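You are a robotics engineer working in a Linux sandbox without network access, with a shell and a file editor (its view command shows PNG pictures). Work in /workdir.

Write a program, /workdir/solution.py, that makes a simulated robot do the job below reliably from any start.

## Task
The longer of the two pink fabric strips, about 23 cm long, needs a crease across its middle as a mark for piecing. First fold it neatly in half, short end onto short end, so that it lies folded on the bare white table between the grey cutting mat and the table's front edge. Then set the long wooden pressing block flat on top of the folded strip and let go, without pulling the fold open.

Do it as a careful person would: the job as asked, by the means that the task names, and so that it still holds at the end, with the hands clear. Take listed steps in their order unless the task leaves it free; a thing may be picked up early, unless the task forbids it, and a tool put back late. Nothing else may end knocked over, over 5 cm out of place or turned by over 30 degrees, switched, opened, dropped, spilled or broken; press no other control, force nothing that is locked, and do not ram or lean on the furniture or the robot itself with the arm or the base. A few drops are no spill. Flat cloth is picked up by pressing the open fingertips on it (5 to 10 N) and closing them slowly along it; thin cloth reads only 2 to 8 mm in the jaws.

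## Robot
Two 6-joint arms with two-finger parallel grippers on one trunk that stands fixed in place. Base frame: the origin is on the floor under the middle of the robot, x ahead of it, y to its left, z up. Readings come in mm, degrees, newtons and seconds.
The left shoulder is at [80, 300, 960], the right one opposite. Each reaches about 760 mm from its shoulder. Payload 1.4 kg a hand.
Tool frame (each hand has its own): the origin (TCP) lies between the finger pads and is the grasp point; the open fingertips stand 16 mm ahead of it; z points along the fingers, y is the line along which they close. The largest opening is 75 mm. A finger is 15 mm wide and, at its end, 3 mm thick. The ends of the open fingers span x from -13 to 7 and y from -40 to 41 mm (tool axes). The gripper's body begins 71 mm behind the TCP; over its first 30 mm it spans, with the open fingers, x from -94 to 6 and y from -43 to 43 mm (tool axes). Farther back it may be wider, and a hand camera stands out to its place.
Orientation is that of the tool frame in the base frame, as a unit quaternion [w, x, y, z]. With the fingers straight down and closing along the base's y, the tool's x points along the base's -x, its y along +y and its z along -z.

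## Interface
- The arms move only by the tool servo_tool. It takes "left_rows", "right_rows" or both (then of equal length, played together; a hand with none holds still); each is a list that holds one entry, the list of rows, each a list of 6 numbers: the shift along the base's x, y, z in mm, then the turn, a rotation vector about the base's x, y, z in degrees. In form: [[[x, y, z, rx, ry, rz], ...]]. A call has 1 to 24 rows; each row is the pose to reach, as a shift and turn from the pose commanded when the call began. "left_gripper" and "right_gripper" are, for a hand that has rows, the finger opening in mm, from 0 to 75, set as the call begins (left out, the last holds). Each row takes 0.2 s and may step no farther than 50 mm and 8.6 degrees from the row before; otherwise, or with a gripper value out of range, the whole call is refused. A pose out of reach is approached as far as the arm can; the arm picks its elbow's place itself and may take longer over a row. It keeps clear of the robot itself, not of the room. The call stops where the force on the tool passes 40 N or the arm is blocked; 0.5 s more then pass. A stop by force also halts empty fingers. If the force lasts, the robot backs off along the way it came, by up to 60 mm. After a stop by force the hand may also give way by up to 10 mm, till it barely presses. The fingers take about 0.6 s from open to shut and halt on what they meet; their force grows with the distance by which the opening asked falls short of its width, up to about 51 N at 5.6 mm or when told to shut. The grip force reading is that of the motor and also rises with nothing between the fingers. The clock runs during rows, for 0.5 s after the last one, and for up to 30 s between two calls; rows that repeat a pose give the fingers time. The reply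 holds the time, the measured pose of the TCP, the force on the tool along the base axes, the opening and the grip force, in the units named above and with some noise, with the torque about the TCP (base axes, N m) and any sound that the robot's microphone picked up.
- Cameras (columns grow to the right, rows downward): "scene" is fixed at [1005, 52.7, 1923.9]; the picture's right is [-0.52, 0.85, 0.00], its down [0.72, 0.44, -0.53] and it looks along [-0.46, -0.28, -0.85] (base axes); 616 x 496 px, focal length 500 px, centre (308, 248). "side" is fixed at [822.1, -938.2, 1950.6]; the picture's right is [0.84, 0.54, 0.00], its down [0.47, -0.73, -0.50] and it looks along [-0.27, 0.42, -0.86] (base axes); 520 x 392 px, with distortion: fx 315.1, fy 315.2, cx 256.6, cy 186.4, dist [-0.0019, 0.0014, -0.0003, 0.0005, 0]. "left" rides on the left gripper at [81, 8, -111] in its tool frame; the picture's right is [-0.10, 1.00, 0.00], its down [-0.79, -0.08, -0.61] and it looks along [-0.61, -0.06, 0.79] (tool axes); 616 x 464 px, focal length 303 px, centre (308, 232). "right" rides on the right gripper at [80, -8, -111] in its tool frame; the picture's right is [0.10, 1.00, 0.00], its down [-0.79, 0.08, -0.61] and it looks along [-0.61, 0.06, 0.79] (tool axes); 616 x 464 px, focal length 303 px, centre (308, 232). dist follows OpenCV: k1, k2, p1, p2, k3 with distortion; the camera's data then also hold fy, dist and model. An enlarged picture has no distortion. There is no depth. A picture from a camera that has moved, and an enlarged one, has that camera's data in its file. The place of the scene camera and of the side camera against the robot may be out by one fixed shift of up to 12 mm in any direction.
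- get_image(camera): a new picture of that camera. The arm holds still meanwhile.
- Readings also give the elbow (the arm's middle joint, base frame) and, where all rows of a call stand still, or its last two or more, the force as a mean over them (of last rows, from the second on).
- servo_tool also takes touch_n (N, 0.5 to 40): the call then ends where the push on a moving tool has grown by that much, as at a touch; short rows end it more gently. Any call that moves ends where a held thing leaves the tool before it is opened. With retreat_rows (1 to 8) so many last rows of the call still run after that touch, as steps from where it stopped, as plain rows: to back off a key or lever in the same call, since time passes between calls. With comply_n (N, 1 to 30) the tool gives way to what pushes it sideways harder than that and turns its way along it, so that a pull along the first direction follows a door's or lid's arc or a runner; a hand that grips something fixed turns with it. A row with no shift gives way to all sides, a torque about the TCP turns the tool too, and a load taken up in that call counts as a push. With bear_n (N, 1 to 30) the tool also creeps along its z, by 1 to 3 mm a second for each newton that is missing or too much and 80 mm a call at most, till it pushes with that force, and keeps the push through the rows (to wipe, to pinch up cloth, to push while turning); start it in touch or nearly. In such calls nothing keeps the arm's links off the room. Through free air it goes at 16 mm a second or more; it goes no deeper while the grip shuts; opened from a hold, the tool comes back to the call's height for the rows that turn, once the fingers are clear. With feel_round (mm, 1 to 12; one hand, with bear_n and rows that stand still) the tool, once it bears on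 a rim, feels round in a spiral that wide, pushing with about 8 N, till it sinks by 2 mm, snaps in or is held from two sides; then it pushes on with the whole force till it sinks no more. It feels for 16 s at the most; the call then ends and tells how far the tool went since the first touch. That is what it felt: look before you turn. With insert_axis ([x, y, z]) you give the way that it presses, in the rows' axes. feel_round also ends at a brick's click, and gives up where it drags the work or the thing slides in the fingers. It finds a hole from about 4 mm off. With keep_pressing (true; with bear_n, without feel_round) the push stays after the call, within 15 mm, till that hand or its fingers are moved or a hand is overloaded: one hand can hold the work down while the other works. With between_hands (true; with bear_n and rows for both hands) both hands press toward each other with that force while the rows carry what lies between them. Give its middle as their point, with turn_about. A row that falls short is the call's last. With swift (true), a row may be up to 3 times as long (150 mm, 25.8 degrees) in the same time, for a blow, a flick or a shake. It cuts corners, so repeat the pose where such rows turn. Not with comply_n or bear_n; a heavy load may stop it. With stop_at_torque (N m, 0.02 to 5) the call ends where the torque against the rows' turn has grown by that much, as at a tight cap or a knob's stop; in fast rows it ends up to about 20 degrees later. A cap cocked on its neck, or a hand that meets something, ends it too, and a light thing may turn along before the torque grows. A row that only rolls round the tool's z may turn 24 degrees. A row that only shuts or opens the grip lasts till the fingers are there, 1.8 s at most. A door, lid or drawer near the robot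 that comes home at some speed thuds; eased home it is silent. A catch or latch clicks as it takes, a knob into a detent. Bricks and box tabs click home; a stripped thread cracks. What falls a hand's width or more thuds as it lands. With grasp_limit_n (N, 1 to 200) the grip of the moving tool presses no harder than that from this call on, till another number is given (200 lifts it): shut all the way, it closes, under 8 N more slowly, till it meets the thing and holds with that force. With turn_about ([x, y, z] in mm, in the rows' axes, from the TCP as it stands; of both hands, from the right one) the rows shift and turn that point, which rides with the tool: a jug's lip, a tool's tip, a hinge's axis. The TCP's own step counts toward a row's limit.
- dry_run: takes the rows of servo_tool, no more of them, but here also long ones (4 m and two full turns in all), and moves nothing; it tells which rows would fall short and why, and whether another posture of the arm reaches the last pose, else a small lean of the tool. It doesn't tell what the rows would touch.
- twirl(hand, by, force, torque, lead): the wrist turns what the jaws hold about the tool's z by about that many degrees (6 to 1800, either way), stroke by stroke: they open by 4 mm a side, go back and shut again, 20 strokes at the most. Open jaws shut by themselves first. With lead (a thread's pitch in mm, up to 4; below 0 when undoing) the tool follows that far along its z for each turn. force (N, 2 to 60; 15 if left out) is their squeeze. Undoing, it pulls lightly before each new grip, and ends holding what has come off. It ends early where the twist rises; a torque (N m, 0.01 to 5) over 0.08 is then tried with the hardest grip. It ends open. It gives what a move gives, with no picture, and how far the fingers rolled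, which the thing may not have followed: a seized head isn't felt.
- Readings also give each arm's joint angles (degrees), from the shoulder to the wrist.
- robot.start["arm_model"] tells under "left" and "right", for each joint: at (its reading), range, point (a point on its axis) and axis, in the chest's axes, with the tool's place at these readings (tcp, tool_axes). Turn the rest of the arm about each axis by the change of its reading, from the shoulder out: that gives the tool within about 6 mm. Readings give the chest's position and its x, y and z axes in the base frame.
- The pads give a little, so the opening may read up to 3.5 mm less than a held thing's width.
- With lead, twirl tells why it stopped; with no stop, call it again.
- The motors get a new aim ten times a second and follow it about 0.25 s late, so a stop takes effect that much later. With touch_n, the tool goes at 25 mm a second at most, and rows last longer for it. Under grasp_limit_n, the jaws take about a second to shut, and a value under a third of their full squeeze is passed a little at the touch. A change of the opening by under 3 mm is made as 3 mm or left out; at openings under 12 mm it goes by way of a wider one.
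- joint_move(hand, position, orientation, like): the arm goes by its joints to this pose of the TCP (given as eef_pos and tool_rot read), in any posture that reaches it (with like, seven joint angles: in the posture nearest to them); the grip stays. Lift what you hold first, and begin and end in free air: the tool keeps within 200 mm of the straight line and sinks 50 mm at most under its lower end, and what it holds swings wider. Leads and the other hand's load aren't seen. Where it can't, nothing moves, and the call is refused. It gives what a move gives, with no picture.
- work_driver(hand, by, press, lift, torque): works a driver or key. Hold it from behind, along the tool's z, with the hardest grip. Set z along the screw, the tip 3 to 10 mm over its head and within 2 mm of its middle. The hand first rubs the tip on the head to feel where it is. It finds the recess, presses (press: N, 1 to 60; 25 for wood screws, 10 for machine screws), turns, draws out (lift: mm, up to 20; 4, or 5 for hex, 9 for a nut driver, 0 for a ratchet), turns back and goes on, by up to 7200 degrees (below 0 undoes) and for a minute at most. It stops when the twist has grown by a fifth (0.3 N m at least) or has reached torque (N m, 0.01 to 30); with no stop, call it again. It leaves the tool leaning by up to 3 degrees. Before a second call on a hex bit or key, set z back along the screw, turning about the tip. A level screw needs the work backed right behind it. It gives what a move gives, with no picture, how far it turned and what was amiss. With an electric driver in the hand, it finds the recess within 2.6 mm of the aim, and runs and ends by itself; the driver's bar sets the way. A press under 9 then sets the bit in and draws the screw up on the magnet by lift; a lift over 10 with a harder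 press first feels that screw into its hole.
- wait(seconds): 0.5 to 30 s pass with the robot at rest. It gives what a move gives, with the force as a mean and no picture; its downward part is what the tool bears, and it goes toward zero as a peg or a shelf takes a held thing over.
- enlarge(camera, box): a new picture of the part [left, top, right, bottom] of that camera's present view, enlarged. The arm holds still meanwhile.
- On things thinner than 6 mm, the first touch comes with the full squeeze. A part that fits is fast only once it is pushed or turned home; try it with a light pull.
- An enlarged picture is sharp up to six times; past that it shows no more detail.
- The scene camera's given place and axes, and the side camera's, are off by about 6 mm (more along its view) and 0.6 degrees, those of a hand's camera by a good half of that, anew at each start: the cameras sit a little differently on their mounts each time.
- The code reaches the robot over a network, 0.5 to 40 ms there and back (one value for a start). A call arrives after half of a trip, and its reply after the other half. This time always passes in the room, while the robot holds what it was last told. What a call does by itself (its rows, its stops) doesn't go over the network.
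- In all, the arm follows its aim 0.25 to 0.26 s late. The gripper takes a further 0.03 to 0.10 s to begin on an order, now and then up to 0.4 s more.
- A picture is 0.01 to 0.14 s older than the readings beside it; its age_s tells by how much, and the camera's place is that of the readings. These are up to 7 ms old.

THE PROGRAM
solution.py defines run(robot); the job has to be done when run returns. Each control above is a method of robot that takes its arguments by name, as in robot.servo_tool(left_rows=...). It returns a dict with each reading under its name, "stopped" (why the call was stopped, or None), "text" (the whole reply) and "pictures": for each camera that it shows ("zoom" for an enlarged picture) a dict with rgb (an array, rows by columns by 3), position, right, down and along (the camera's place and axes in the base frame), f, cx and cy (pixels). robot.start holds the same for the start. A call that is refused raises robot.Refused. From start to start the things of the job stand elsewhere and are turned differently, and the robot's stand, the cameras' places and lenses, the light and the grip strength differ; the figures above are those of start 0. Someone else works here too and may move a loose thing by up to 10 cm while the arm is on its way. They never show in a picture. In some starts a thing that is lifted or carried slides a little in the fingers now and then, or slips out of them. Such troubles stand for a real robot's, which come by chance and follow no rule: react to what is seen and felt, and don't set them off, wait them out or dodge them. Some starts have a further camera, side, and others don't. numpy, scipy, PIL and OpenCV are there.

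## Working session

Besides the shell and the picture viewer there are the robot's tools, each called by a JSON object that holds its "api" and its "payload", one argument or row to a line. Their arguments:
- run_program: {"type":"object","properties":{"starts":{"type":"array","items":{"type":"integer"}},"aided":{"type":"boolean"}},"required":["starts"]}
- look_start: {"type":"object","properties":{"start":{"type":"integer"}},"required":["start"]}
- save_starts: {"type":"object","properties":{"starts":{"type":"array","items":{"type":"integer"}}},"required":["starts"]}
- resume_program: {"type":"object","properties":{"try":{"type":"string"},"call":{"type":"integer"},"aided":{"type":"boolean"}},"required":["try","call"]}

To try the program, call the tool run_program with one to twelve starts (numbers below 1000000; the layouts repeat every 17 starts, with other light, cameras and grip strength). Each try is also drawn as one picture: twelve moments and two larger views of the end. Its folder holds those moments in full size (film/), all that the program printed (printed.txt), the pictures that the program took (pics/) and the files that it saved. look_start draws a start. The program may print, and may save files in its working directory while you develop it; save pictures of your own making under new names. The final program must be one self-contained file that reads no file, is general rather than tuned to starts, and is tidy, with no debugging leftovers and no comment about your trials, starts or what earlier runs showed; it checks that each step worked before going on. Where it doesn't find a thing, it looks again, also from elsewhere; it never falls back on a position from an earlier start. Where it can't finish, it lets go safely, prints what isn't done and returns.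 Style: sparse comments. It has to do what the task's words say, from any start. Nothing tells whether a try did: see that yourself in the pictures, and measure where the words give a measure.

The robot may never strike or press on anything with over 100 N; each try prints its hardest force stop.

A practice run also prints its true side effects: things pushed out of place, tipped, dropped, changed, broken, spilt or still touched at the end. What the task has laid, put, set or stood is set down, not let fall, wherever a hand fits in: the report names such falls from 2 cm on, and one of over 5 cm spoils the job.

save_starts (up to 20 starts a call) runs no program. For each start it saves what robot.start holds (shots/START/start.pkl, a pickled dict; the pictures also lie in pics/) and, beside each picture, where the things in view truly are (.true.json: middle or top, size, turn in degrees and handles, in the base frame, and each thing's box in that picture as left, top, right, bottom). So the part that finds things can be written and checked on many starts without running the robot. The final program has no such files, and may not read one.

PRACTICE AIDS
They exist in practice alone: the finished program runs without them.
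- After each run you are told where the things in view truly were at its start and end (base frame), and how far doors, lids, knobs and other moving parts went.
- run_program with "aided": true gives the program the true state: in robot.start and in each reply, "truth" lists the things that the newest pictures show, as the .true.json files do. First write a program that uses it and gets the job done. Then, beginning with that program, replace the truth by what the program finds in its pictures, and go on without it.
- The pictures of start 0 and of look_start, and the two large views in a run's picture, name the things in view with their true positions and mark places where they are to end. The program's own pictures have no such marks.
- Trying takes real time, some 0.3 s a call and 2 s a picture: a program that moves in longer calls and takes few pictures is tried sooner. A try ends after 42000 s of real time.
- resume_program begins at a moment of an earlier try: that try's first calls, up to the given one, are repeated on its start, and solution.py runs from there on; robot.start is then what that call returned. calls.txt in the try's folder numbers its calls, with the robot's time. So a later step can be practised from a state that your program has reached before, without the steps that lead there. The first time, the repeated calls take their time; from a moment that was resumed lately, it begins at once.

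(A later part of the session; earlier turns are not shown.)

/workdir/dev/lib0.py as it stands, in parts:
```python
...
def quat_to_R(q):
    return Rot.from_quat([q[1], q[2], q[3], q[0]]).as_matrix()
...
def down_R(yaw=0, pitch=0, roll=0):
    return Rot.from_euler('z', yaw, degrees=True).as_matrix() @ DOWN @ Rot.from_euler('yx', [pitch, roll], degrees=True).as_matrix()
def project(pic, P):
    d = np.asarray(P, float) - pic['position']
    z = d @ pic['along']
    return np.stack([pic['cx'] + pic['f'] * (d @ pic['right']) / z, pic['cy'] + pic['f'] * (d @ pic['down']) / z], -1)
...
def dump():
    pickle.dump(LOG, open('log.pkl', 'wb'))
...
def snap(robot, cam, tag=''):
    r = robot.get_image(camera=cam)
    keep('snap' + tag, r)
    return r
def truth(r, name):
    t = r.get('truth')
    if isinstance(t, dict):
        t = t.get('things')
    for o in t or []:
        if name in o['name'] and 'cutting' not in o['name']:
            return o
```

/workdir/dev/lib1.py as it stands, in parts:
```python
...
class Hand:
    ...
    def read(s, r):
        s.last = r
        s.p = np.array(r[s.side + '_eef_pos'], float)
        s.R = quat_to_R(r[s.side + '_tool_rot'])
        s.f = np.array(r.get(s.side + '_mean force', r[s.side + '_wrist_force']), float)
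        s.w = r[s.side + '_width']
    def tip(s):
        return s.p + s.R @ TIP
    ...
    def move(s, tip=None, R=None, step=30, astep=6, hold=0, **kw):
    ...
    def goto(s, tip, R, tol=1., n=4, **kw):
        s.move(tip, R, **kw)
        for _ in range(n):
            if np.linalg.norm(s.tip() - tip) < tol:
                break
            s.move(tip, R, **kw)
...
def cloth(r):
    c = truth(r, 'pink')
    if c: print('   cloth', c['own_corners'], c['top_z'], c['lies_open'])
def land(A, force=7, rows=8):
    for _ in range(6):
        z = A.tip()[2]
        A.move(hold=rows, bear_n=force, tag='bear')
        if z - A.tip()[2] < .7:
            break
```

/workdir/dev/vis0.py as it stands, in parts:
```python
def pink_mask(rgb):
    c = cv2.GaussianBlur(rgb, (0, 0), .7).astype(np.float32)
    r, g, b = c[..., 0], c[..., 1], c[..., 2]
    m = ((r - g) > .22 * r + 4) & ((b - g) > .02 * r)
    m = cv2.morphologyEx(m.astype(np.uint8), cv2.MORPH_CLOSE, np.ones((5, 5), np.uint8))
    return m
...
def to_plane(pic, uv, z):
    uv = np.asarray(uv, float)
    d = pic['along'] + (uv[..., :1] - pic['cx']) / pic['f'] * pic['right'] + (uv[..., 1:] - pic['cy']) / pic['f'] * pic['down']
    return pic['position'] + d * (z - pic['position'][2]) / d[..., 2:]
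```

View /workdir/tmp/a.png

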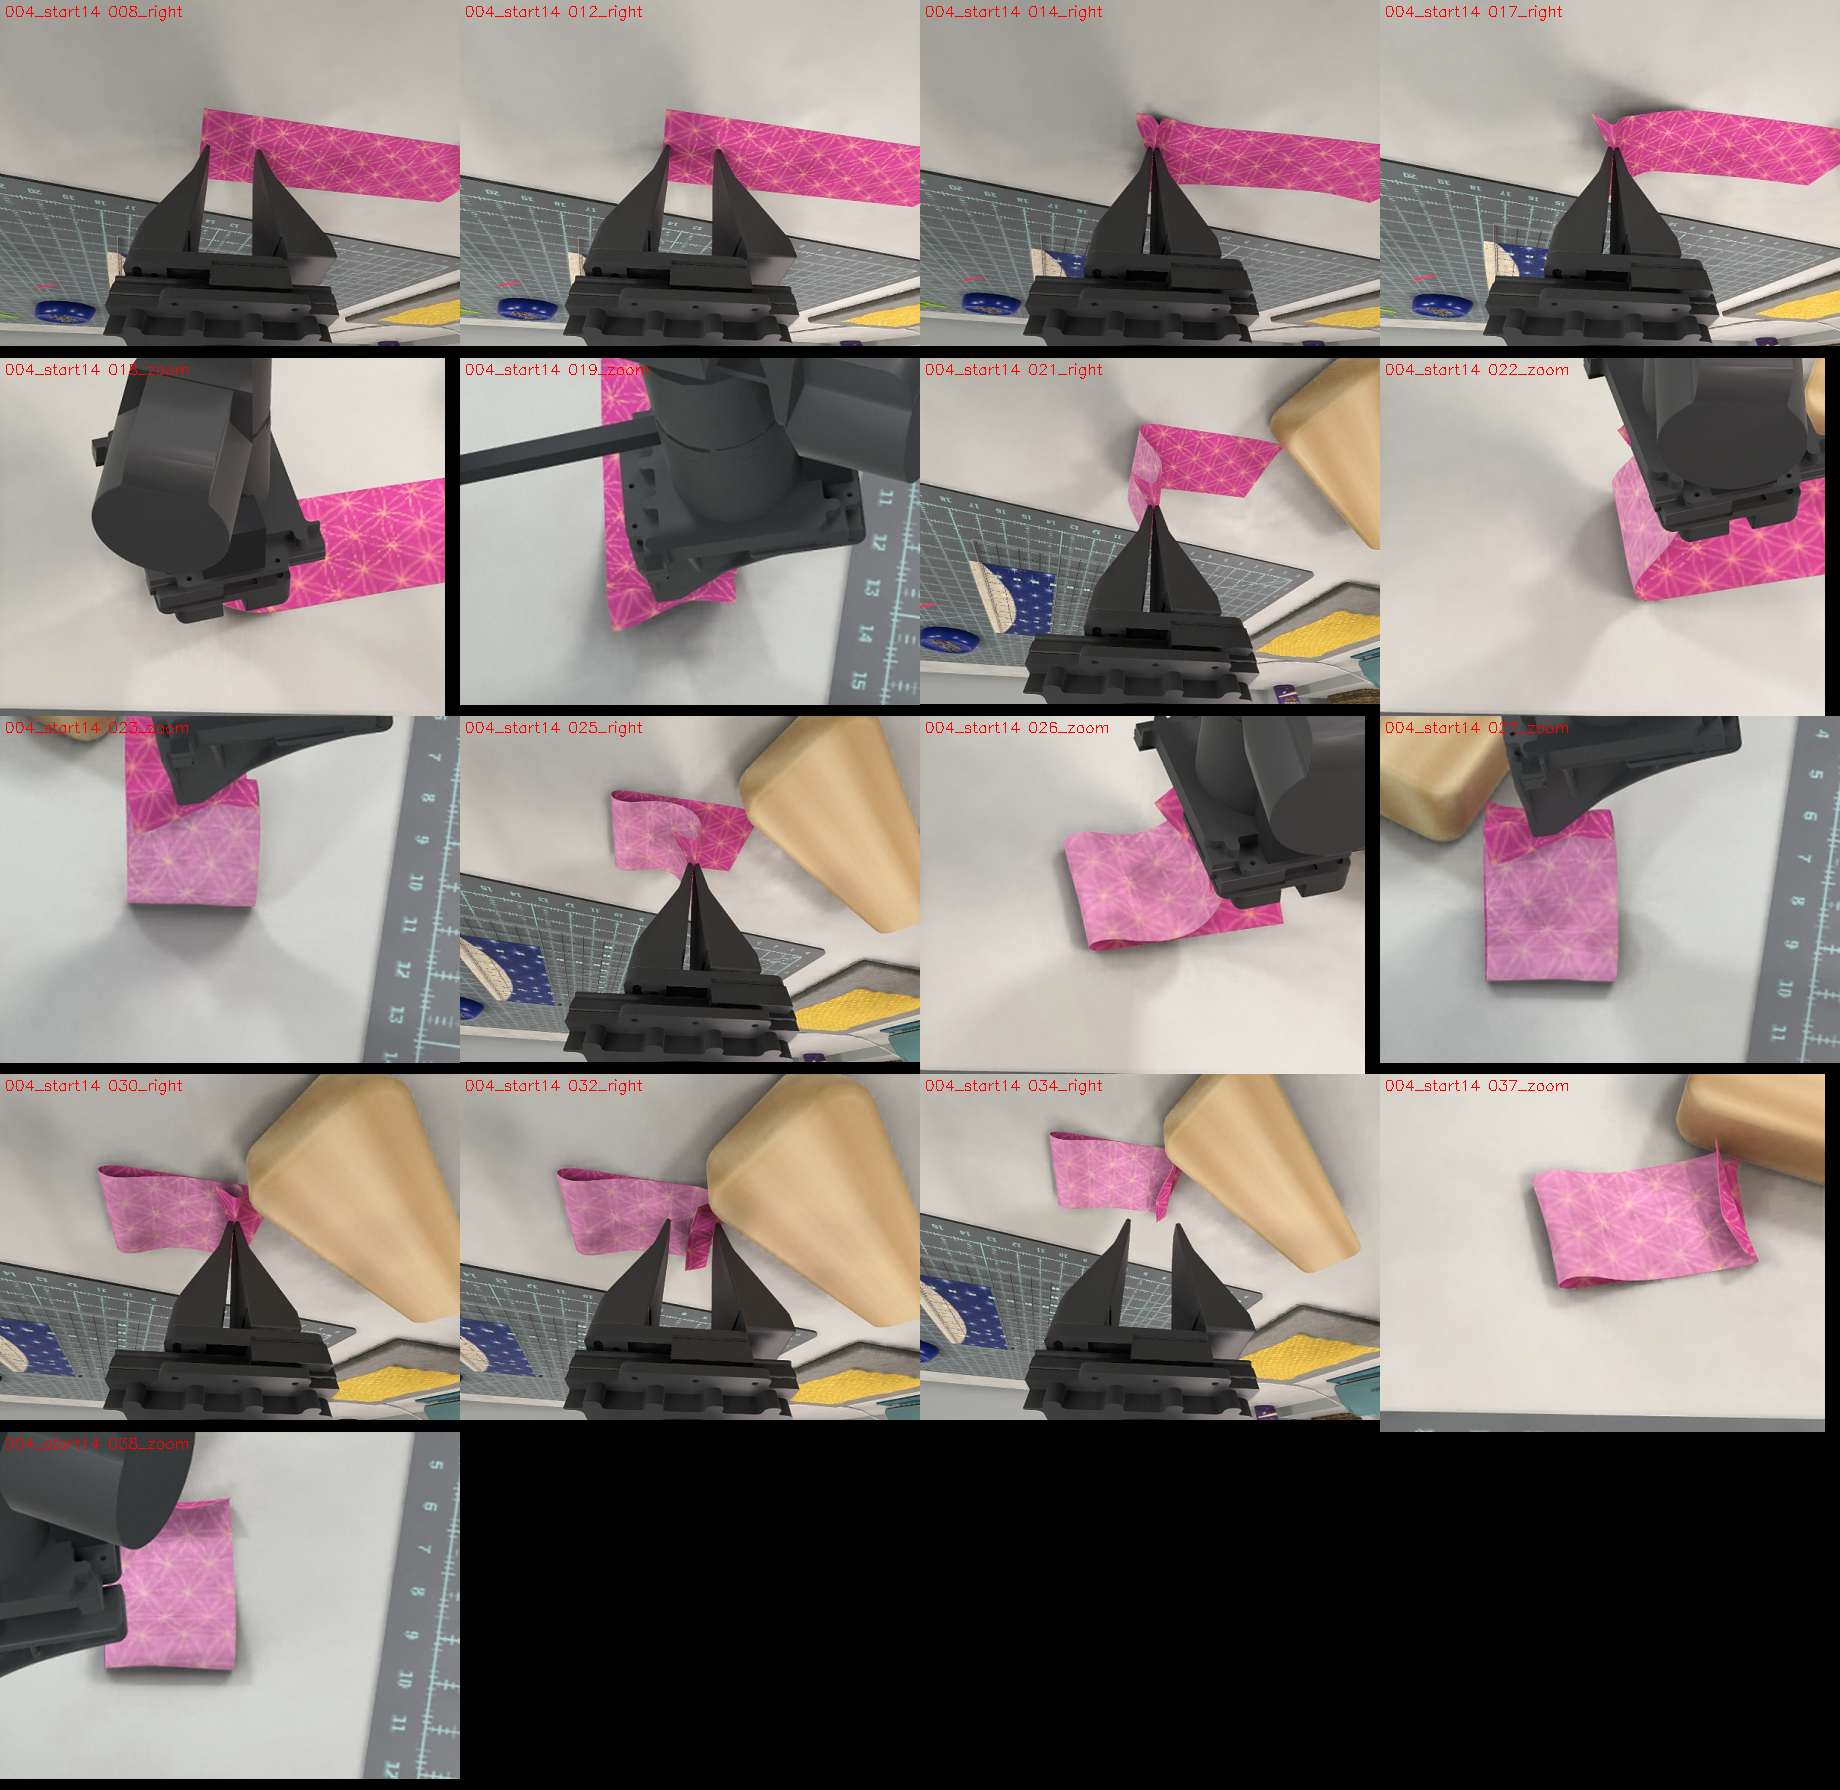

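```bash
cd /workdir; cat >> dev/vis0.py <<'EOF'
def find_tips(pic, p, R, w):
    grey = cv2.GaussianBlur(pic['rgb'].max(2).astype(np.float32), (0, 0), .6)
    out = []
    for sgn in (-1, 1):
        u, v = project(pic, p + R @ [4, sgn * (w / 2 + 1.5), 16])
        u0, v0 = int(u) - 22, int(v) - 22
        win = cv2.resize(grey[v0:v0 + 60, u0:u0 + 45], None, fx=4, fy=4, interpolation=cv2.INTER_CUBIC)
        dark, light = np.percentile(win, 8), np.percentile(win, 70)
        n, lab, st, _ = cv2.connectedComponentsWithStats((win < dark + .4 * (light - dark)).astype(np.uint8))
        k = 1 + np.argmax(np.bincount(lab[-1], minlength=n)[1:])
        ys, xs = np.nonzero(lab == k)
        top = ys.min()
        out.append([u0 + (xs[ys < top + 6].mean() + .5) / 4 - .5, v0 + top / 4 - .5])
    return np.array(out)
EOF
cat > tmp/t3.py <<'EOF'
for f in ('lib0','kin','vis0'): exec(open(f'dev/{f}.py').read())
np.set_printoptions(precision=1, suppress=True, linewidth=150)
for side in ('right','left'):
  out=[]
  for i in range(20):
    s=pickle.load(open(f'shots/{i}/start.pkl','rb')); pic=s['pictures'][side]
    R=quat_to_R(s[side+'_tool_rot']); t=np.array(s[side+'_eef_pos'])
    uv=find_tips(pic,t,R,75)
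    loc={**pic,'position':R.T@(pic['position']-t),**{k:R.T@pic[k] for k in ('right','down','along')}}
    P=to_plane(loc,uv,16)
    out.append(np.r_[P[:,:2].ravel(),loc['position'],P[1,1]-P[0,1],P[1,0]-P[0,0]])
  out=np.array(out); print(side,out.mean(0),out.std(0),sep='\n')
  if side=='right': print(out[:8])
L=pickle.load(open('runs/004_start14/log.pkl','rb'))
for t,r in L:
    if t=='snap':
        pic=r['pictures']['right'];R=quat_to_R(r['right_tool_rot']); p=np.array(r['right_eef_pos'])
        print(R.T@(pic['position']-p), np.round(R.T@pic['along']*1000),np.round(R.T@pic['right']*1000))
EOF
python3 tmp/t3.py
```

```text
right
[   5.6  -39.8    5.4   39.    80.5   -7.8 -110.8   78.7   -0.1]
[2.2 2.1 2.3 1.7 0.5 0.6 0.2 1.7 0.4]
[[   2.2  -39.3    2.6   40.2   80.3   -8.6 -110.4   79.5    0.3]
 [   9.3  -37.9    9.4   39.3   80.    -8.8 -110.6   77.2    0.2]
 [   7.   -41.     6.6   38.8   80.6   -8.7 -110.9   79.9   -0.4]
 [   4.9  -39.7    4.4   41.4   80.2   -7.4 -110.6   81.1   -0.5]
 [   5.1  -42.7    4.6   37.5   80.1   -7.1 -111.    80.2   -0.4]
 [   7.4  -40.2    7.2   37.7   80.3   -6.9 -111.    77.9   -0.1]
 [   5.5  -38.5    5.9   41.7   80.7   -7.7 -110.8   80.2    0.3]
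 [   5.8  -37.     6.3   39.7   79.5   -7.5 -111.2   76.7    0.5]]
left
[   5.3  -40.3    5.2   39.1   80.3    7.9 -111.1   79.4   -0.1]
[2.5 2.6 2.5 2.4 0.3 0.3 0.3 2.6 0.3]Traceback (most recent call last):
  File "/workdir/tmp/t3.py", line 17, in <module>
    pic=r['pictures']['right'];R=quat_to_R(r['right_tool_rot']); p=np.array(r['right_eef_pos'])
                                           ~^^^^^^^^^^^^^^^^^^
KeyError: 'right_tool_rot'
```

```bash
cd /workdir; cat >> dev/lib1.py <<'EOF'
from scipy.optimize import least_squares
def calibrate(A):
    pic = snap(A.robot, A.side)['pictures'][A.side]
    uv = find_tips(pic, A.p, A.R, A.w)
    P = np.array([A.p + A.R @ [5.5, s * (A.w / 2 + 1.9), 16] for s in (-1, 1)])
    A.mount = least_squares(lambda d: np.r_[(project(pic, P - A.R @ d) - uv).ravel() / .5, d / 3], np.zeros(3)).x
    print('mount', A.mount)
def look(A):
    r = snap(A.robot, A.side)
    pic = dict(r['pictures'][A.side])
    pic['position'] = pic['position'] + A.R @ A.mount
    cloth(r)
    return pic
def pink_points(pic, z, near, radius):
    v, u = np.nonzero(pink_mask(pic['rgb']))
    P = to_plane(pic, np.c_[u, v], z)
    return P[np.linalg.norm(P[:, :2] - near[:2], axis=1) < radius]
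def variant(robot, starts):
    pos = {0: 1005.0, 5: 1195.5, 6: 672.1, 8: 1238.1, 9: 860.7, 10: 472.2, 12: 1070.6, 15: 1129.1, 17: 1264.7}
    x = robot.start['pictures']['scene']['position'][0]
    return min(range(len(starts)), key=lambda i: abs(pos[starts[i]] - x))
EOF
cat > dev/e3.py <<'EOF'
VAR = [dict(open=30, edge=4, roll=0, sweep=0), dict(open=20, edge=4, roll=0, sweep=0), dict(open=14, edge=4, roll=0, sweep=0),
       dict(open=30, edge=4, roll=40, sweep=30), dict(open=20, edge=4, roll=40, sweep=30), dict(open=24, edge=-4, roll=0, sweep=0)]
def run(robot):
    V = VAR[variant(robot, [0, 5, 6, 9, 10, 17])]
    print(V)
    A = Hand(robot, 'right')
    C = np.array(truth(robot.start, 'pink')['own_corners'])
    e0, e1 = C[:2].mean(0), C[2:].mean(0)
    L = np.linalg.norm(e1 - e0)
    u = (e1 - e0) / L
    n = np.cross(u, [0, 0, 1])
    yaw = np.degrees(np.arctan2(u[1], u[0])) - 90
    R = down_R(yaw, -12)
    OPEN = V['open']
    A.move([385, -420, 990], R, grip=75)
    calibrate(A)
    g = e0 + u * (OPEN / 2 + V['edge'])
    A.goto(g - R[:, 2] * 15, R, grip=OPEN, n=1)
    for k in range(3):
        P = pink_points(look(A), 882, e0, 70)
        s, t = (P - e0) @ u, (P - e0) @ n
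        d = u * np.percentile(s[abs(t) < 20], .3) + n * (np.percentile(t, .5) + np.percentile(t, 99.5)) / 2
        print('seen end', d)
        A.goto(g + d - R[:, 2] * 12, R, n=1)
        if k: break
    land(A)
    look(A)
    print('landed off', (A.tip() - g - d) @ u, (A.tip() - g - d) @ n)
    z0 = A.tip()[2]
    A.move(hold=8, bear_n=7, grip=0, tag='close')
    look(A)
    g = A.tip()
    a = OPEN / 2 + V['edge']
    D = L - 2 * a + V.get('more', 6)
    A.move(g + [0, 0, 45] + u * 10, R, step=8)
    A.move(g + u * D / 2 + [0, 0, 85], R, step=10, tag='mid')
    look(A)
    R2 = Rot.from_rotvec(-n * np.radians(V['roll'])).as_matrix() @ R
    print(R2[:, 2], u)
    A.move(g + u * (D - 25) + [0, 0, 45], R2, step=10, astep=4)
    A.goto(g + u * D + [0, 0, 10 + V['roll'] / 6], R2, step=5, n=1, tag='down')
    look(A)
    A.move(hold=4, grip=OPEN, tag='open')
    look(A)
    if V['sweep']:
        A.move(A.tip() + u * V['sweep'], R2, step=5, tag='sweep')
    A.move(A.tip() + [0, 0, 60], R2, step=8, tag='up')
    A.move(g + u * (D - 50) + [20, 0, 60], R)
    look(A)
    robot.wait(seconds=5)
    look(A)
    dump()
EOF
cat dev/lib0.py dev/kin.py dev/vis0.py dev/lib1.py dev/e3.py > solution.py
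```

```text
(no output)
```

{"api": "run_program", "payload": {
  "starts": [0,5,6,9,10,17],
  "aided": true
}}

```text
start 0: the program ran to its end; ended at 39 s after 29 calls; force stops 0; side effects: none; picture: runs/005_start0/film.png
truly, at the start (base frame, mm): long pink fabric strip middle [470.0, -318.0, 880.0], its own corners [[458.0, -436.0, 880.0], [520.0, -425.0, 880.0], [482.0, -204.0, 880.0], [420.0, -207.0, 880.0]], 100% lying open; cutting table front strip top [425.0, -500.0, 880.0], turned -90.0 degrees; wooden pressing clapper middle [446.0, 33.0, 900.0], turned 71.0 degrees
truly, at the end (base frame, mm): long pink fabric strip middle [455.0, -254.0, 883.0], its own corners [[425.0, -210.0, 898.0], [486.0, -200.0, 899.0], [469.0, -212.0, 880.0], [407.0, -220.0, 880.0]], 58% lying open; cutting table front strip top [425.0, -500.0, 880.0], turned -90.0 degrees; wooden pressing clapper middle [446.0, 33.0, 900.0], turned 71.0 degrees; clear quilting ruler middle [792.0, -378.0, 885.0], turned -90.0 degrees; blue and cream quilt unit middle [819.0, -445.0, 883.0], its own corners [[683.0, -389.0, 883.0], [685.0, -499.0, 883.0], [950.0, -499.0, 883.0], [950.0, -390.0, 883.0]], 100% lying open
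{'open': 30, 'edge': 4, 'roll': 0, 'sweep': 0}
mount [ 1.9 -0.4  1.7]
   cloth [[458.0, -436.0, 880.0], [520.0, -425.0, 880.0], [482.0, -204.0, 880.0], [420.0, -207.0, 880.0]] 880.0 1.0
seen end [ 1.4 -0.6 -0. ]
   cloth [[458.0, -436.0, 880.0], [520.0, -425.0, 880.0], [482.0, -204.0, 880.0], [420.0, -207.0, 880.0]] 880.0 1.0
seen end [ 1.  -0.9 -0. ]
bear: t=9.4 tip=[ 489.4 -413.2  882.6] err=[ 4.9 -1.  -9.5] rerr=[-0.2 -0.8  0.1] F=[ 0.2 -0.5  4.8] w=30.0 gf=0.1  
bear: t=11.8 tip=[ 489.6 -413.   882.3] err=[ 0.2  0.2 -0.3] rerr=[0. 0. 0.] F=[ 2.9 -1.2  9.1] w=30.0 gf=0.0  
   cloth [[458.0, -436.0, 880.0], [521.0, -425.0, 880.0], [482.0, -204.0, 880.0], [419.0, -207.0, 880.0]] 880.0 1.0
landed off -0.7658781460458643 2.637736755118126
close: t=18.9 tip=[ 491.8 -412.1  882. ] err=[ 2.1  0.9 -0.3] rerr=[ 0.1 -0.5  0.2] F=[ 0.6 -0.5  9.7] w=2.0 gf=7.1  
   cloth [[464.0, -431.0, 880.0], [518.0, -421.0, 881.0], [470.0, -217.0, 880.0], [408.0, -225.0, 880.0]] 893.0 0.97
mid: t=23.4 tip=[ 476.5 -313.9  955.9] err=[  1.5   1.3 -11.1] rerr=[ 0.5  1.8 -0.2] F=[ 3.2 -0.5 -0.9] w=2.0 gf=7.4  
   cloth [[446.0, -331.0, 946.0], [504.0, -322.0, 948.0], [470.0, -212.0, 880.0], [408.0, -219.0, 880.0]] 963.0 0.61
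[ 0.2  0.  -1. ] [-0.2  1.   0. ]
down: t=28.1 tip=[ 460.8 -217.9  899.7] err=[1.5 0.8 7.6] rerr=[-0.  -0.8 -0.1] F=[2.  0.1 1.1] w=2.0 gf=7.4  
down: t=29.0 tip=[ 459.2 -218.9  893.2] err=[-0.1 -0.2  1.1] rerr=[-0.  -0.7 -0.1] F=[2.6 0.7 1.6] w=2.0 gf=7.4  
   cloth [[429.0, -237.0, 883.0], [488.0, -227.0, 888.0], [469.0, -212.0, 880.0], [407.0, -220.0, 880.0]] 901.0 0.53
open: t=30.8 tip=[ 459.1 -218.6  893. ] err=[-0.1  0.3 -0.2] rerr=[-0.  0. -0.] F=[-0.6 -0.4  0.6] w=30.0 gf=0.0  
   cloth [[428.0, -229.0, 897.0], [489.0, -218.0, 901.0], [469.0, -212.0, 880.0], [407.0, -220.0, 880.0]] 901.0 0.56
up: t=32.9 tip=[ 460.  -219.1  950. ] err=[ 0.9 -0.5 -3. ] rerr=[-0.1 -0.2 -0.1] F=[-5.  -1.4 -1.9] w=30.0 gf=0.1  
   cloth [[425.0, -210.0, 898.0], [486.0, -200.0, 899.0], [469.0, -212.0, 880.0], [407.0, -220.0, 880.0]] 899.0 0.58
   cloth [[425.0, -210.0, 898.0], [486.0, -200.0, 899.0], [469.0, -212.0, 880.0], [407.0, -220.0, 880.0]] 899.0 0.58

start 5: the program ran to its end; ended at 35 s after 28 calls; force stops 0; side effects: none; picture: runs/005_start5/film.png
truly, at the start (base frame, mm): long pink fabric strip middle [470.0, -318.0, 880.0], its own corners [[458.0, -436.0, 880.0], [520.0, -425.0, 880.0], [482.0, -204.0, 880.0], [420.0, -207.0, 880.0]], 100% lying open; cutting table front strip top [425.0, -500.0, 880.0], turned -90.0 degrees; wooden pressing clapper middle [500.0, -15.0, 900.0], turned 92.0 degrees
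truly, at the end (base frame, mm): long pink fabric strip middle [458.0, -253.0, 883.0], its own corners [[423.0, -197.0, 891.0], [484.0, -197.0, 889.0], [472.0, -205.0, 880.0], [410.0, -215.0, 880.0]], 58% lying open; cutting table front strip top [425.0, -500.0, 880.0], turned -90.0 degrees; wooden pressing clapper middle [500.0, -15.0, 900.0], turned 92.0 degrees; clear quilting ruler middle [792.0, -378.0, 885.0], turned -90.0 degrees; blue and cream quilt unit middle [819.0, -445.0, 883.0], its own corners [[683.0, -389.0, 883.0], [685.0, -499.0, 883.0], [950.0, -499.0, 883.0], [950.0, -390.0, 883.0]], 100% lying open
{'open': 20, 'edge': 4, 'roll': 0, 'sweep': 0}
mount [-1.   1.1 -1.5]
   cloth [[458.0, -436.0, 880.0], [520.0, -425.0, 880.0], [482.0, -204.0, 880.0], [420.0, -207.0, 880.0]] 880.0 1.0
seen end [ 0.8 -2.3 -0. ]
   cloth [[458.0, -436.0, 880.0], [520.0, -425.0, 880.0], [482.0, -204.0, 880.0], [420.0, -207.0, 880.0]] 880.0 1.0
seen end [ 0.2 -2.7  0. ]
bear: t=8.5 tip=[ 487.8 -419.7  882.5] err=[ 5.  -0.2 -7. ] rerr=[-0.3 -1.   0.1] F=[-0.  -0.1  4.1] w=20.5 gf=0.1  
bear: t=10.8 tip=[ 488.  -419.3  882.2] err=[ 0.2  0.4 -0.3] rerr=[0. 0. 0.] F=[ 3.3 -1.3  8.9] w=20.5 gf=0.1  
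   cloth [[458.0, -436.0, 880.0], [521.0, -425.0, 880.0], [482.0, -204.0, 880.0], [419.0, -207.0, 880.0]] 880.0 1.0
landed off -0.17804187688386197 1.1626688615415914
close: t=13.8 tip=[ 491.4 -421.   882.2] err=[ 3.2 -1.6  0. ] rerr=[-0.3 -0.7 -0. ] F=[ 2.8 -1.1  9.5] w=1.6 gf=50.6  
   cloth [[471.0, -440.0, 888.0], [515.0, -419.0, 888.0], [477.0, -213.0, 880.0], [415.0, -218.0, 880.0]] 896.0 0.99
mid: t=18.5 tip=[ 475.9 -317.4  960.3] err=[ 2.   1.8 -6.9] rerr=[ 0.5  1.3 -0.1] F=[ 9.9 -1.3  2.4] w=1.6 gf=50.8  
   cloth [[456.0, -340.0, 948.0], [500.0, -318.0, 964.0], [475.0, -206.0, 880.0], [413.0, -213.0, 880.0]] 972.0 0.62
[ 0.2  0.  -1. ] [-0.2  1.   0. ]
down: t=23.4 tip=[ 456.8 -217.6  893.4] err=[-0.5  0.1  1.1] rerr=[ 0.1 -0.8  0.1] F=[2.8 0.3 1.9] w=1.6 gf=50.9  
down: t=24.1 tip=[ 456.  -217.9  894.3] err=[-1.1 -0.1  2. ] rerr=[-0.1 -0.2 -0.1] F=[-5.3 -1.8 -1. ] w=1.6 gf=50.7  
   cloth [[437.0, -245.0, 888.0], [480.0, -220.0, 899.0], [472.0, -205.0, 880.0], [410.0, -214.0, 880.0]] 907.0 0.52
open: t=26.7 tip=[ 456.1 -218.3  894.6] err=[ 0.1 -0.5  0.3] rerr=[0.1 0.  0. ] F=[ 0.3 -0.3 -0.2] w=19.5 gf=0.1  
   cloth [[432.0, -244.0, 893.0], [487.0, -217.0, 898.0], [472.0, -205.0, 880.0], [410.0, -215.0, 880.0]] 903.0 0.53
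up: t=28.8 tip=[ 456.1 -218.4  951.8] err=[ 0.  -0.  -2.7] rerr=[-0.2  0.1 -0. ] F=[-3.1 -0.8 -2.4] w=19.5 gf=0.1  
   cloth [[423.0, -197.0, 891.0], [484.0, -197.0, 889.0], [472.0, -205.0, 880.0], [410.0, -215.0, 880.0]] 895.0 0.58
   cloth [[423.0, -197.0, 891.0], [484.0, -197.0, 889.0], [472.0, -205.0, 880.0], [410.0, -215.0, 880.0]] 895.0 0.58

start 6: the program ran to its end; ended at 35 s after 29 calls; force stops 0; side effects: none; picture: runs/005_start6/film.png
truly, at the start (base frame, mm): long pink fabric strip middle [470.0, -318.0, 880.0], its own corners [[458.0, -436.0, 880.0], [520.0, -425.0, 880.0], [482.0, -204.0, 880.0], [420.0, -207.0, 880.0]], 100% lying open; cutting table front strip top [425.0, -500.0, 880.0], turned -90.0 degrees; wooden pressing clapper middle [435.0, -34.0, 900.0], turned -99.0 degrees
truly, at the end (base frame, mm): long pink fabric strip middle [453.0, -328.0, 880.0], its own corners [[465.0, -446.0, 880.0], [523.0, -423.0, 880.0], [442.0, -215.0, 880.0], [381.0, -230.0, 880.0]], 100% lying open; cutting table front strip top [425.0, -500.0, 880.0], turned -90.0 degrees; wooden pressing clapper middle [435.0, -34.0, 900.0], turned -99.0 degrees; clear quilting ruler middle [792.0, -378.0, 885.0], turned -90.0 degrees; blue and cream quilt unit middle [819.0, -445.0, 883.0], its own corners [[683.0, -389.0, 883.0], [685.0, -499.0, 883.0], [950.0, -499.0, 883.0], [950.0, -390.0, 883.0]], 100% lying open
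{'open': 14, 'edge': 4, 'roll': 0, 'sweep': 0}
mount [-1.4 -1.5  2.1]
   cloth [[458.0, -436.0, 880.0], [520.0, -425.0, 880.0], [482.0, -204.0, 880.0], [420.0, -207.0, 880.0]] 880.0 1.0
seen end [ 1.6 -2.7 -0. ]
   cloth [[458.0, -436.0, 880.0], [520.0, -425.0, 880.0], [482.0, -204.0, 880.0], [420.0, -207.0, 880.0]] 880.0 1.0
seen end [ 0.6 -4.2  0. ]
bear: t=9.2 tip=[ 490.4 -423.5  882.6] err=[ 6.6 -0.7 -4.7] rerr=[-0.5 -1.4 -0.1] F=[ 1.  -0.   3.8] w=13.9 gf=0.0  
bear: t=11.5 tip=[ 490.5 -423.8  882.3] err=[ 0.1 -0.3 -0.3] rerr=[0. 0. 0.] F=[ 2.9 -0.7  8.5] w=13.9 gf=0.1  
   cloth [[458.0, -436.0, 880.0], [521.0, -425.0, 880.0], [482.0, -204.0, 880.0], [419.0, -207.0, 880.0]] 880.0 1.0
landed off -0.45425947992466015 2.6916773413047004
close: t=14.2 tip=[ 493.3 -424.7  882.6] err=[ 2.5 -0.8  0.2] rerr=[-0.3 -1.1  0.1] F=[ 2.  -0.6  9.3] w=0.0 gf=41.8  
   cloth [[471.0, -445.0, 880.0], [517.0, -422.0, 880.0], [442.0, -217.0, 880.0], [382.0, -233.0, 880.0]] 883.0 1.0
mid: t=18.9 tip=[ 476.4 -317.1  957.6] err=[ 1.2  2.8 -9.9] rerr=[0.4 1.3 0. ] F=[ 1.4  0.  -2.7] w=0.0 gf=41.8  
   cloth [[465.0, -446.0, 880.0], [523.0, -423.0, 880.0], [442.0, -215.0, 880.0], [381.0, -230.0, 880.0]] 881.0 1.0
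[ 0.2  0.  -1. ] [-0.2  1.   0. ]
down: t=23.7 tip=[ 458.1 -215.2  896.2] err=[0.1 0.2 3.6] rerr=[ 0.1 -0.5 -0.1] F=[-0.6  0.   0.8] w=0.0 gf=41.6  
down: t=24.4 tip=[ 458.5 -215.4  895.5] err=[0.4 0.  2.9] rerr=[ 0.1 -0.7 -0.1] F=[ 2.  -0.4  1.3] w=0.0 gf=41.6  
   cloth [[465.0, -446.0, 880.0], [523.0, -423.0, 880.0], [442.0, -215.0, 880.0], [381.0, -230.0, 880.0]] 881.0 1.0
open: t=26.2 tip=[ 458.1 -215.8  895.3] err=[-0.3 -0.4 -0.2] rerr=[-0.   0.1 -0. ] F=[-1.5 -0.7  0.2] w=13.9 gf=0.2  
   cloth [[465.0, -446.0, 880.0], [523.0, -423.0, 880.0], [442.0, -215.0, 880.0], [381.0, -230.0, 880.0]] 881.0 1.0
up: t=28.3 tip=[ 456.9 -216.2  955.3] err=[-1.3 -0.4  0.1] rerr=[ 0.   0.  -0.1] F=[-1.5 -1.7 -0.9] w=13.9 gf=0.0  
   cloth [[465.0, -446.0, 880.0], [523.0, -423.0, 880.0], [442.0, -215.0, 880.0], [381.0, -230.0, 880.0]] 881.0 1.0
   cloth [[465.0, -446.0, 880.0], [523.0, -423.0, 880.0], [442.0, -215.0, 880.0], [381.0, -230.0, 880.0]] 881.0 1.0

start 9: the program ran to its end; ended at 38 s after 30 calls; force stops 0; side effects: none; picture: runs/005_start9/film.png
truly, at the start (base frame, mm): long pink fabric strip middle [470.0, -318.0, 880.0], its own corners [[458.0, -436.0, 880.0], [520.0, -425.0, 880.0], [482.0, -204.0, 880.0], [420.0, -207.0, 880.0]], 100% lying open; cutting table front strip top [425.0, -500.0, 880.0], turned -90.0 degrees; wooden pressing clapper middle [438.0, 1.0, 900.0], turned -72.0 degrees
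truly, at the end (base frame, mm): long pink fabric strip middle [477.0, -332.0, 880.0], its own corners [[470.0, -451.0, 880.0], [532.0, -438.0, 880.0], [484.0, -218.0, 880.0], [421.0, -224.0, 880.0]], 100% lying open; cutting table front strip top [425.0, -500.0, 880.0], turned -90.0 degrees; wooden pressing clapper middle [438.0, 1.0, 900.0], turned -72.0 degrees; clear quilting ruler middle [792.0, -378.0, 885.0], turned -90.0 degrees; blue and cream quilt unit middle [819.0, -445.0, 883.0], its own corners [[683.0, -389.0, 883.0], [685.0, -499.0, 883.0], [950.0, -499.0, 883.0], [950.0, -390.0, 883.0]], 100% lying open
{'open': 30, 'edge': 4, 'roll': 40, 'sweep': 30}
mount [-1.5 -0.2 -2. ]
   cloth [[458.0, -436.0, 880.0], [520.0, -425.0, 880.0], [482.0, -204.0, 880.0], [420.0, -207.0, 880.0]] 880.0 1.0
seen end [-4.1  2.9  0. ]
   cloth [[458.0, -436.0, 880.0], [520.0, -425.0, 880.0], [482.0, -204.0, 880.0], [420.0, -207.0, 880.0]] 880.0 1.0
seen end [-4.1  4.   0. ]
bear: t=9.2 tip=[ 485.3 -409.4  879.8] err=[  6.5  -0.2 -13.5] rerr=[-0.4 -1.1  0.1] F=[ 0.7 -1.1  3.4] w=29.9 gf=0.1  
bear: t=11.5 tip=[ 487.1 -409.2  879.7] err=[ 1.7  0.2 -0.1] rerr=[ 0.  -0.3 -0. ] F=[ 2.  -1.4  8.2] w=29.9 gf=0.0  
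   cloth [[461.0, -436.0, 880.0], [523.0, -424.0, 880.0], [481.0, -204.0, 880.0], [419.0, -207.0, 880.0]] 880.0 1.0
landed off -2.3176855529016693 5.023816261972055
close: t=14.4 tip=[ 493.4 -409.5  878.7] err=[ 6.  -0.1 -1.1] rerr=[-0.5 -1.3  0.2] F=[ 0.  -0.7  8.6] w=0.0 gf=45.6  
   cloth [[469.0, -450.0, 880.0], [531.0, -439.0, 880.0], [483.0, -220.0, 880.0], [421.0, -226.0, 880.0]] 880.0 1.0
mid: t=18.9 tip=[ 477.1 -311.1  954.6] err=[ 0.3  1.5 -9.1] rerr=[0.5 1.  0.3] F=[-2.9 -0.9 -2.7] w=0.0 gf=44.9  
   cloth [[470.0, -451.0, 880.0], [532.0, -438.0, 880.0], [484.0, -218.0, 880.0], [421.0, -224.0, 880.0]] 880.0 1.0
[ 0.3 -0.6 -0.7] [-0.2  1.   0. ]
down: t=24.1 tip=[ 461.6 -219.5  897.8] err=[ 0.9 -3.4  2.3] rerr=[-0.5  0.1 -0.4] F=[-3.4 -3.2 -0.5] w=0.0 gf=45.1  
down: t=24.8 tip=[ 460.9 -214.2  895. ] err=[ 0.1  1.8 -0.4] rerr=[-0.2  0.1  0.1] F=[4.5 2.2 1.1] w=0.0 gf=45.8  
   cloth [[470.0, -451.0, 880.0], [532.0, -438.0, 880.0], [484.0, -218.0, 880.0], [421.0, -224.0, 880.0]] 880.0 1.0
open: t=26.5 tip=[ 461.2 -214.   894.4] err=[ 0.4  0.2 -0.6] rerr=[ 0.1  0.1 -0.1] F=[-0.8 -0.8  0.6] w=29.9 gf=0.0  
   cloth [[470.0, -451.0, 880.0], [532.0, -438.0, 880.0], [484.0, -218.0, 880.0], [421.0, -224.0, 880.0]] 880.0 1.0
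sweep: t=28.5 tip=[ 456.5 -185.1  894.6] err=[ 0.2 -0.8  0.2] rerr=[ 0.1 -0.1  0.2] F=[-4.9 -5.4 -0.1] w=29.9 gf=0.0  
up: t=30.6 tip=[ 456.4 -182.8  949.7] err=[-0.1  2.4 -4.9] rerr=[-0.3  0.4  0.1] F=[-0.2 -0.9 -0.6] w=29.9 gf=0.0  
   cloth [[470.0, -451.0, 880.0], [532.0, -438.0, 880.0], [484.0, -218.0, 880.0], [421.0, -224.0, 880.0]] 880.0 1.0
   cloth [[470.0, -451.0, 880.0], [532.0, -438.0, 880.0], [484.0, -218.0, 880.0], [421.0, -224.0, 880.0]] 880.0 1.0

start 10: the program ran to its end; ended at 39 s after 30 calls; force stops 0; side effects: none; picture: runs/005_start10/film.png
truly, at the start (base frame, mm): long pink fabric strip middle [470.0, -318.0, 880.0], its own corners [[458.0, -436.0, 880.0], [520.0, -425.0, 880.0], [482.0, -204.0, 880.0], [420.0, -207.0, 880.0]], 100% lying open; cutting table front strip top [425.0, -500.0, 880.0], turned -90.0 degrees; wooden pressing clapper middle [473.0, -34.0, 900.0], turned 83.0 degrees
truly, at the end (base frame, mm): long pink fabric strip middle [475.0, -325.0, 880.0], its own corners [[467.0, -444.0, 880.0], [529.0, -431.0, 880.0], [484.0, -211.0, 880.0], [422.0, -216.0, 880.0]], 100% lying open; cutting table front strip top [425.0, -500.0, 880.0], turned -90.0 degrees; wooden pressing clapper middle [473.0, -33.0, 900.0], turned 83.0 degrees; clear quilting ruler middle [792.0, -378.0, 885.0], turned -90.0 degrees; blue and cream quilt unit middle [819.0, -445.0, 883.0], its own corners [[683.0, -389.0, 883.0], [685.0, -499.0, 883.0], [950.0, -499.0, 883.0], [950.0, -390.0, 883.0]], 100% lying open
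{'open': 20, 'edge': 4, 'roll': 40, 'sweep': 30}
mount [0.8 0.7 2.8]
   cloth [[458.0, -436.0, 880.0], [520.0, -425.0, 880.0], [482.0, -204.0, 880.0], [420.0, -207.0, 880.0]] 880.0 1.0
seen end [-4.1  2.3  0. ]
   cloth [[458.0, -436.0, 880.0], [520.0, -425.0, 880.0], [482.0, -204.0, 880.0], [420.0, -207.0, 880.0]] 880.0 1.0
seen end [-4.  2.  0.]
bear: t=9.5 tip=[ 486.4 -415.7  880.4] err=[  4.7  -0.5 -14.8] rerr=[-0.3 -0.8  0.1] F=[ 0.7 -0.9  3. ] w=20.5 gf=0.2  
bear: t=11.8 tip=[ 491.4 -416.6  880. ] err=[ 4.8 -0.8 -0.5] rerr=[-0.3 -0.9 -0. ] F=[-2.8  0.   6.8] w=20.5 gf=0.3  
   cloth [[464.0, -438.0, 880.0], [526.0, -425.0, 880.0], [480.0, -205.0, 880.0], [418.0, -210.0, 880.0]] 880.0 1.0
landed off -3.3898966240807686 8.327169003660801
close: t=14.6 tip=[ 496.4 -415.6  879.6] err=[ 4.7  1.  -0.5] rerr=[-0.1 -0.9  0.1] F=[-2.7  0.2  8.8] w=0.0 gf=40.0  
   cloth [[470.0, -447.0, 880.0], [531.0, -435.0, 880.0], [482.0, -216.0, 880.0], [420.0, -222.0, 880.0]] 880.0 1.0
mid: t=19.3 tip=[ 480.5 -312.8  955.7] err=[ 1.7  1.  -8.8] rerr=[0.6 1.2 0.1] F=[8.1 0.6 1. ] w=0.0 gf=40.0  
   cloth [[467.0, -444.0, 880.0], [529.0, -431.0, 880.0], [484.0, -211.0, 880.0], [422.0, -216.0, 880.0]] 880.0 1.0
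[ 0.3 -0.6 -0.7] [-0.2  1.   0. ]
down: t=24.4 tip=[ 462.5 -213.3  898.2] err=[ 0.5 -0.9  1.9] rerr=[-0.4 -0.2 -0.6] F=[-1.1 -0.8  1.1] w=0.0 gf=39.8  
down: t=25.1 tip=[ 463.7 -212.1  895.1] err=[ 1.6  0.2 -1.2] rerr=[-0.2 -0.4 -0.2] F=[-0.1 -0.8 -0.4] w=0.0 gf=40.0  
   cloth [[467.0, -444.0, 880.0], [529.0, -431.0, 880.0], [484.0, -211.0, 880.0], [422.0, -216.0, 880.0]] 880.0 1.0
open: t=26.9 tip=[ 463.5 -212.3  895.1] err=[-0.2 -0.1  0. ] rerr=[-0.1  0.1 -0.1] F=[-2.1 -1.5  0.3] w=20.0 gf=0.0  
   cloth [[467.0, -444.0, 880.0], [529.0, -431.0, 880.0], [484.0, -211.0, 880.0], [422.0, -216.0, 880.0]] 880.0 1.0
sweep: t=28.9 tip=[ 458.6 -188.3  897.8] err=[ 0.1 -5.6  2.6] rerr=[-0.3 -0.1  0.3] F=[-3.2 -3.9  0. ] w=20.0 gf=0.1  
up: t=31.0 tip=[ 458.4 -185.2  953.3] err=[-0.2  3.2 -4.5] rerr=[-0.4  0.4 -0. ] F=[-8.3 -5.6 -2.9] w=20.0 gf=0.1  
   cloth [[467.0, -444.0, 880.0], [529.0, -431.0, 880.0], [484.0, -211.0, 880.0], [422.0, -216.0, 880.0]] 880.0 1.0
   cloth [[467.0, -444.0, 880.0], [529.0, -431.0, 880.0], [484.0, -211.0, 880.0], [422.0, -216.0, 880.0]] 880.0 1.0

start 17: the program ran to its end; ended at 35 s after 28 calls; force stops 0; side effects: none; picture: runs/005_start17/film.png
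truly, at the start (base frame, mm): long pink fabric strip middle [470.0, -318.0, 880.0], its own corners [[458.0, -436.0, 880.0], [520.0, -425.0, 880.0], [482.0, -204.0, 880.0], [420.0, -207.0, 880.0]], 100% lying open; cutting table front strip top [425.0, -500.0, 880.0], turned -90.0 degrees; wooden pressing clapper middle [446.0, 33.0, 900.0], turned 71.0 degrees
truly, at the end (base frame, mm): long pink fabric strip middle [459.0, -255.0, 882.0], its own corners [[420.0, -195.0, 889.0], [480.0, -189.0, 890.0], [480.0, -214.0, 880.0], [418.0, -218.0, 880.0]], 58% lying open; cutting table front strip top [425.0, -500.0, 880.0], turned -90.0 degrees; wooden pressing clapper middle [446.0, 33.0, 900.0], turned 71.0 degrees; clear quilting ruler middle [792.0, -378.0, 885.0], turned -90.0 degrees; blue and cream quilt unit middle [819.0, -445.0, 883.0], its own corners [[683.0, -389.0, 883.0], [685.0, -499.0, 883.0], [950.0, -499.0, 883.0], [950.0, -390.0, 883.0]], 100% lying open
{'open': 24, 'edge': -4, 'roll': 0, 'sweep': 0}
mount [-1.2  4.4  3.1]
   cloth [[458.0, -436.0, 880.0], [520.0, -425.0, 880.0], [482.0, -204.0, 880.0], [420.0, -207.0, 880.0]] 880.0 1.0
seen end [ 1.7 -1.5 -0. ]
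   cloth [[458.0, -436.0, 880.0], [520.0, -425.0, 880.0], [482.0, -204.0, 880.0], [420.0, -207.0, 880.0]] 880.0 1.0
seen end [ 1.  -2.9 -0. ]
bear: t=8.6 tip=[ 490.  -425.9  882.2] err=[ 2.8  0.5 -7.4] rerr=[-0.2 -0.6  0.2] F=[ 2.4 -0.8  5.1] w=24.1 gf=0.1  
bear: t=10.9 tip=[ 490.2 -425.6  882. ] err=[ 0.2  0.3 -0.2] rerr=[0. 0. 0.] F=[ 4.  -1.4  9.1] w=24.1 gf=0.2  
   cloth [[459.0, -437.0, 880.0], [521.0, -425.0, 880.0], [481.0, -204.0, 880.0], [419.0, -207.0, 880.0]] 880.0 1.0
landed off -0.3482323081983537 1.42153988488356
close: t=13.5 tip=[ 490.8 -424.1  881.8] err=[ 0.6  1.4 -0.2] rerr=[ 0.6 -0.2  0.1] F=[ 3.2 -1.1  9.6] w=1.4 gf=51.1  
   cloth [[469.0, -440.0, 886.0], [515.0, -431.0, 880.0], [481.0, -214.0, 880.0], [418.0, -219.0, 880.0]] 890.0 1.0
mid: t=18.1 tip=[ 472.5 -317.   959.5] err=[ 0.1 -0.5 -7.2] rerr=[-0.1  1.2 -0.1] F=[ 0.4 -0.4 -2.8] w=1.4 gf=50.6  
   cloth [[453.0, -337.0, 965.0], [499.0, -323.0, 954.0], [481.0, -214.0, 880.0], [418.0, -218.0, 880.0]] 968.0 0.62
[ 0.2  0.  -1. ] [-0.2  1.   0. ]
down: t=23.2 tip=[ 455.3 -209.   896.9] err=[ 0.6 -0.1  5.1] rerr=[ 0.1 -0.9 -0.1] F=[ 0.3 -0.1  1.6] w=1.4 gf=51.0  
down: t=24.1 tip=[ 453.8 -209.4  893.9] err=[-0.8 -0.4  2.1] rerr=[-0.  -0.4 -0.1] F=[-5.9 -1.9 -0.9] w=1.4 gf=51.1  
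   cloth [[433.0, -230.0, 898.0], [482.0, -218.0, 891.0], [480.0, -214.0, 880.0], [418.0, -218.0, 880.0]] 902.0 0.5
open: t=26.7 tip=[ 453.9 -209.8  894.2] err=[ 0.1 -0.4  0.3] rerr=[ 0.  -0.1 -0. ] F=[ 0.4 -0.1 -0.2] w=23.4 gf=0.0  
   cloth [[422.0, -207.0, 904.0], [482.0, -202.0, 903.0], [480.0, -214.0, 880.0], [418.0, -218.0, 880.0]] 904.0 0.55
up: t=28.8 tip=[ 453.4 -209.3  949.9] err=[-0.5  0.5 -4.2] rerr=[-0.2  0.2 -0. ] F=[-3.7 -1.2 -2.8] w=23.4 gf=0.1  
   cloth [[420.0, -195.0, 889.0], [480.0, -189.0, 890.0], [480.0, -214.0, 880.0], [418.0, -218.0, 880.0]] 892.0 0.58
   cloth [[420.0, -195.0, 889.0], [480.0, -189.0, 890.0], [480.0, -214.0, 880.0], [418.0, -218.0, 880.0]] 892.0 0.58
```

```bash
cd /workdir; cat > dev/crop.py <<'EOF'
import sys, cv2, numpy as np, glob
# crop.py out box(l,t,r,b) scale idxlist run...
out = sys.argv[1]; l, t, r, b = map(int, sys.argv[2].split(',')); sc = float(sys.argv[3]); idx = [int(i) for i in sys.argv[4].split(',')]
rows = []
for run in sys.argv[5:]:
    fs = [f for f in sorted(glob.glob(f'runs/{run}/pics/*_right.png')) if '000_' not in f]
    row = []
    for i in idx:
        im = cv2.imread(fs[i])[t:b, l:r] if -len(fs) <= i < len(fs) else np.zeros((b - t, r - l, 3), np.uint8)
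        im = cv2.resize(im, None, fx=sc, fy=sc, interpolation=cv2.INTER_CUBIC)
        cv2.putText(im, f'{run} {i}', (4, 14), 0, .45, (0, 0, 255), 1)
        row.append(im)
    rows.append(np.hstack(row))
cv2.imwrite(out, np.vstack(rows))
EOF
python3 dev/crop.py tmp/a.png 170,90,430,270 1.15 3,4,6,7,9 005_start0 005_start5 005_start17 005_start9 005_start10
```

```text
(no output)
```

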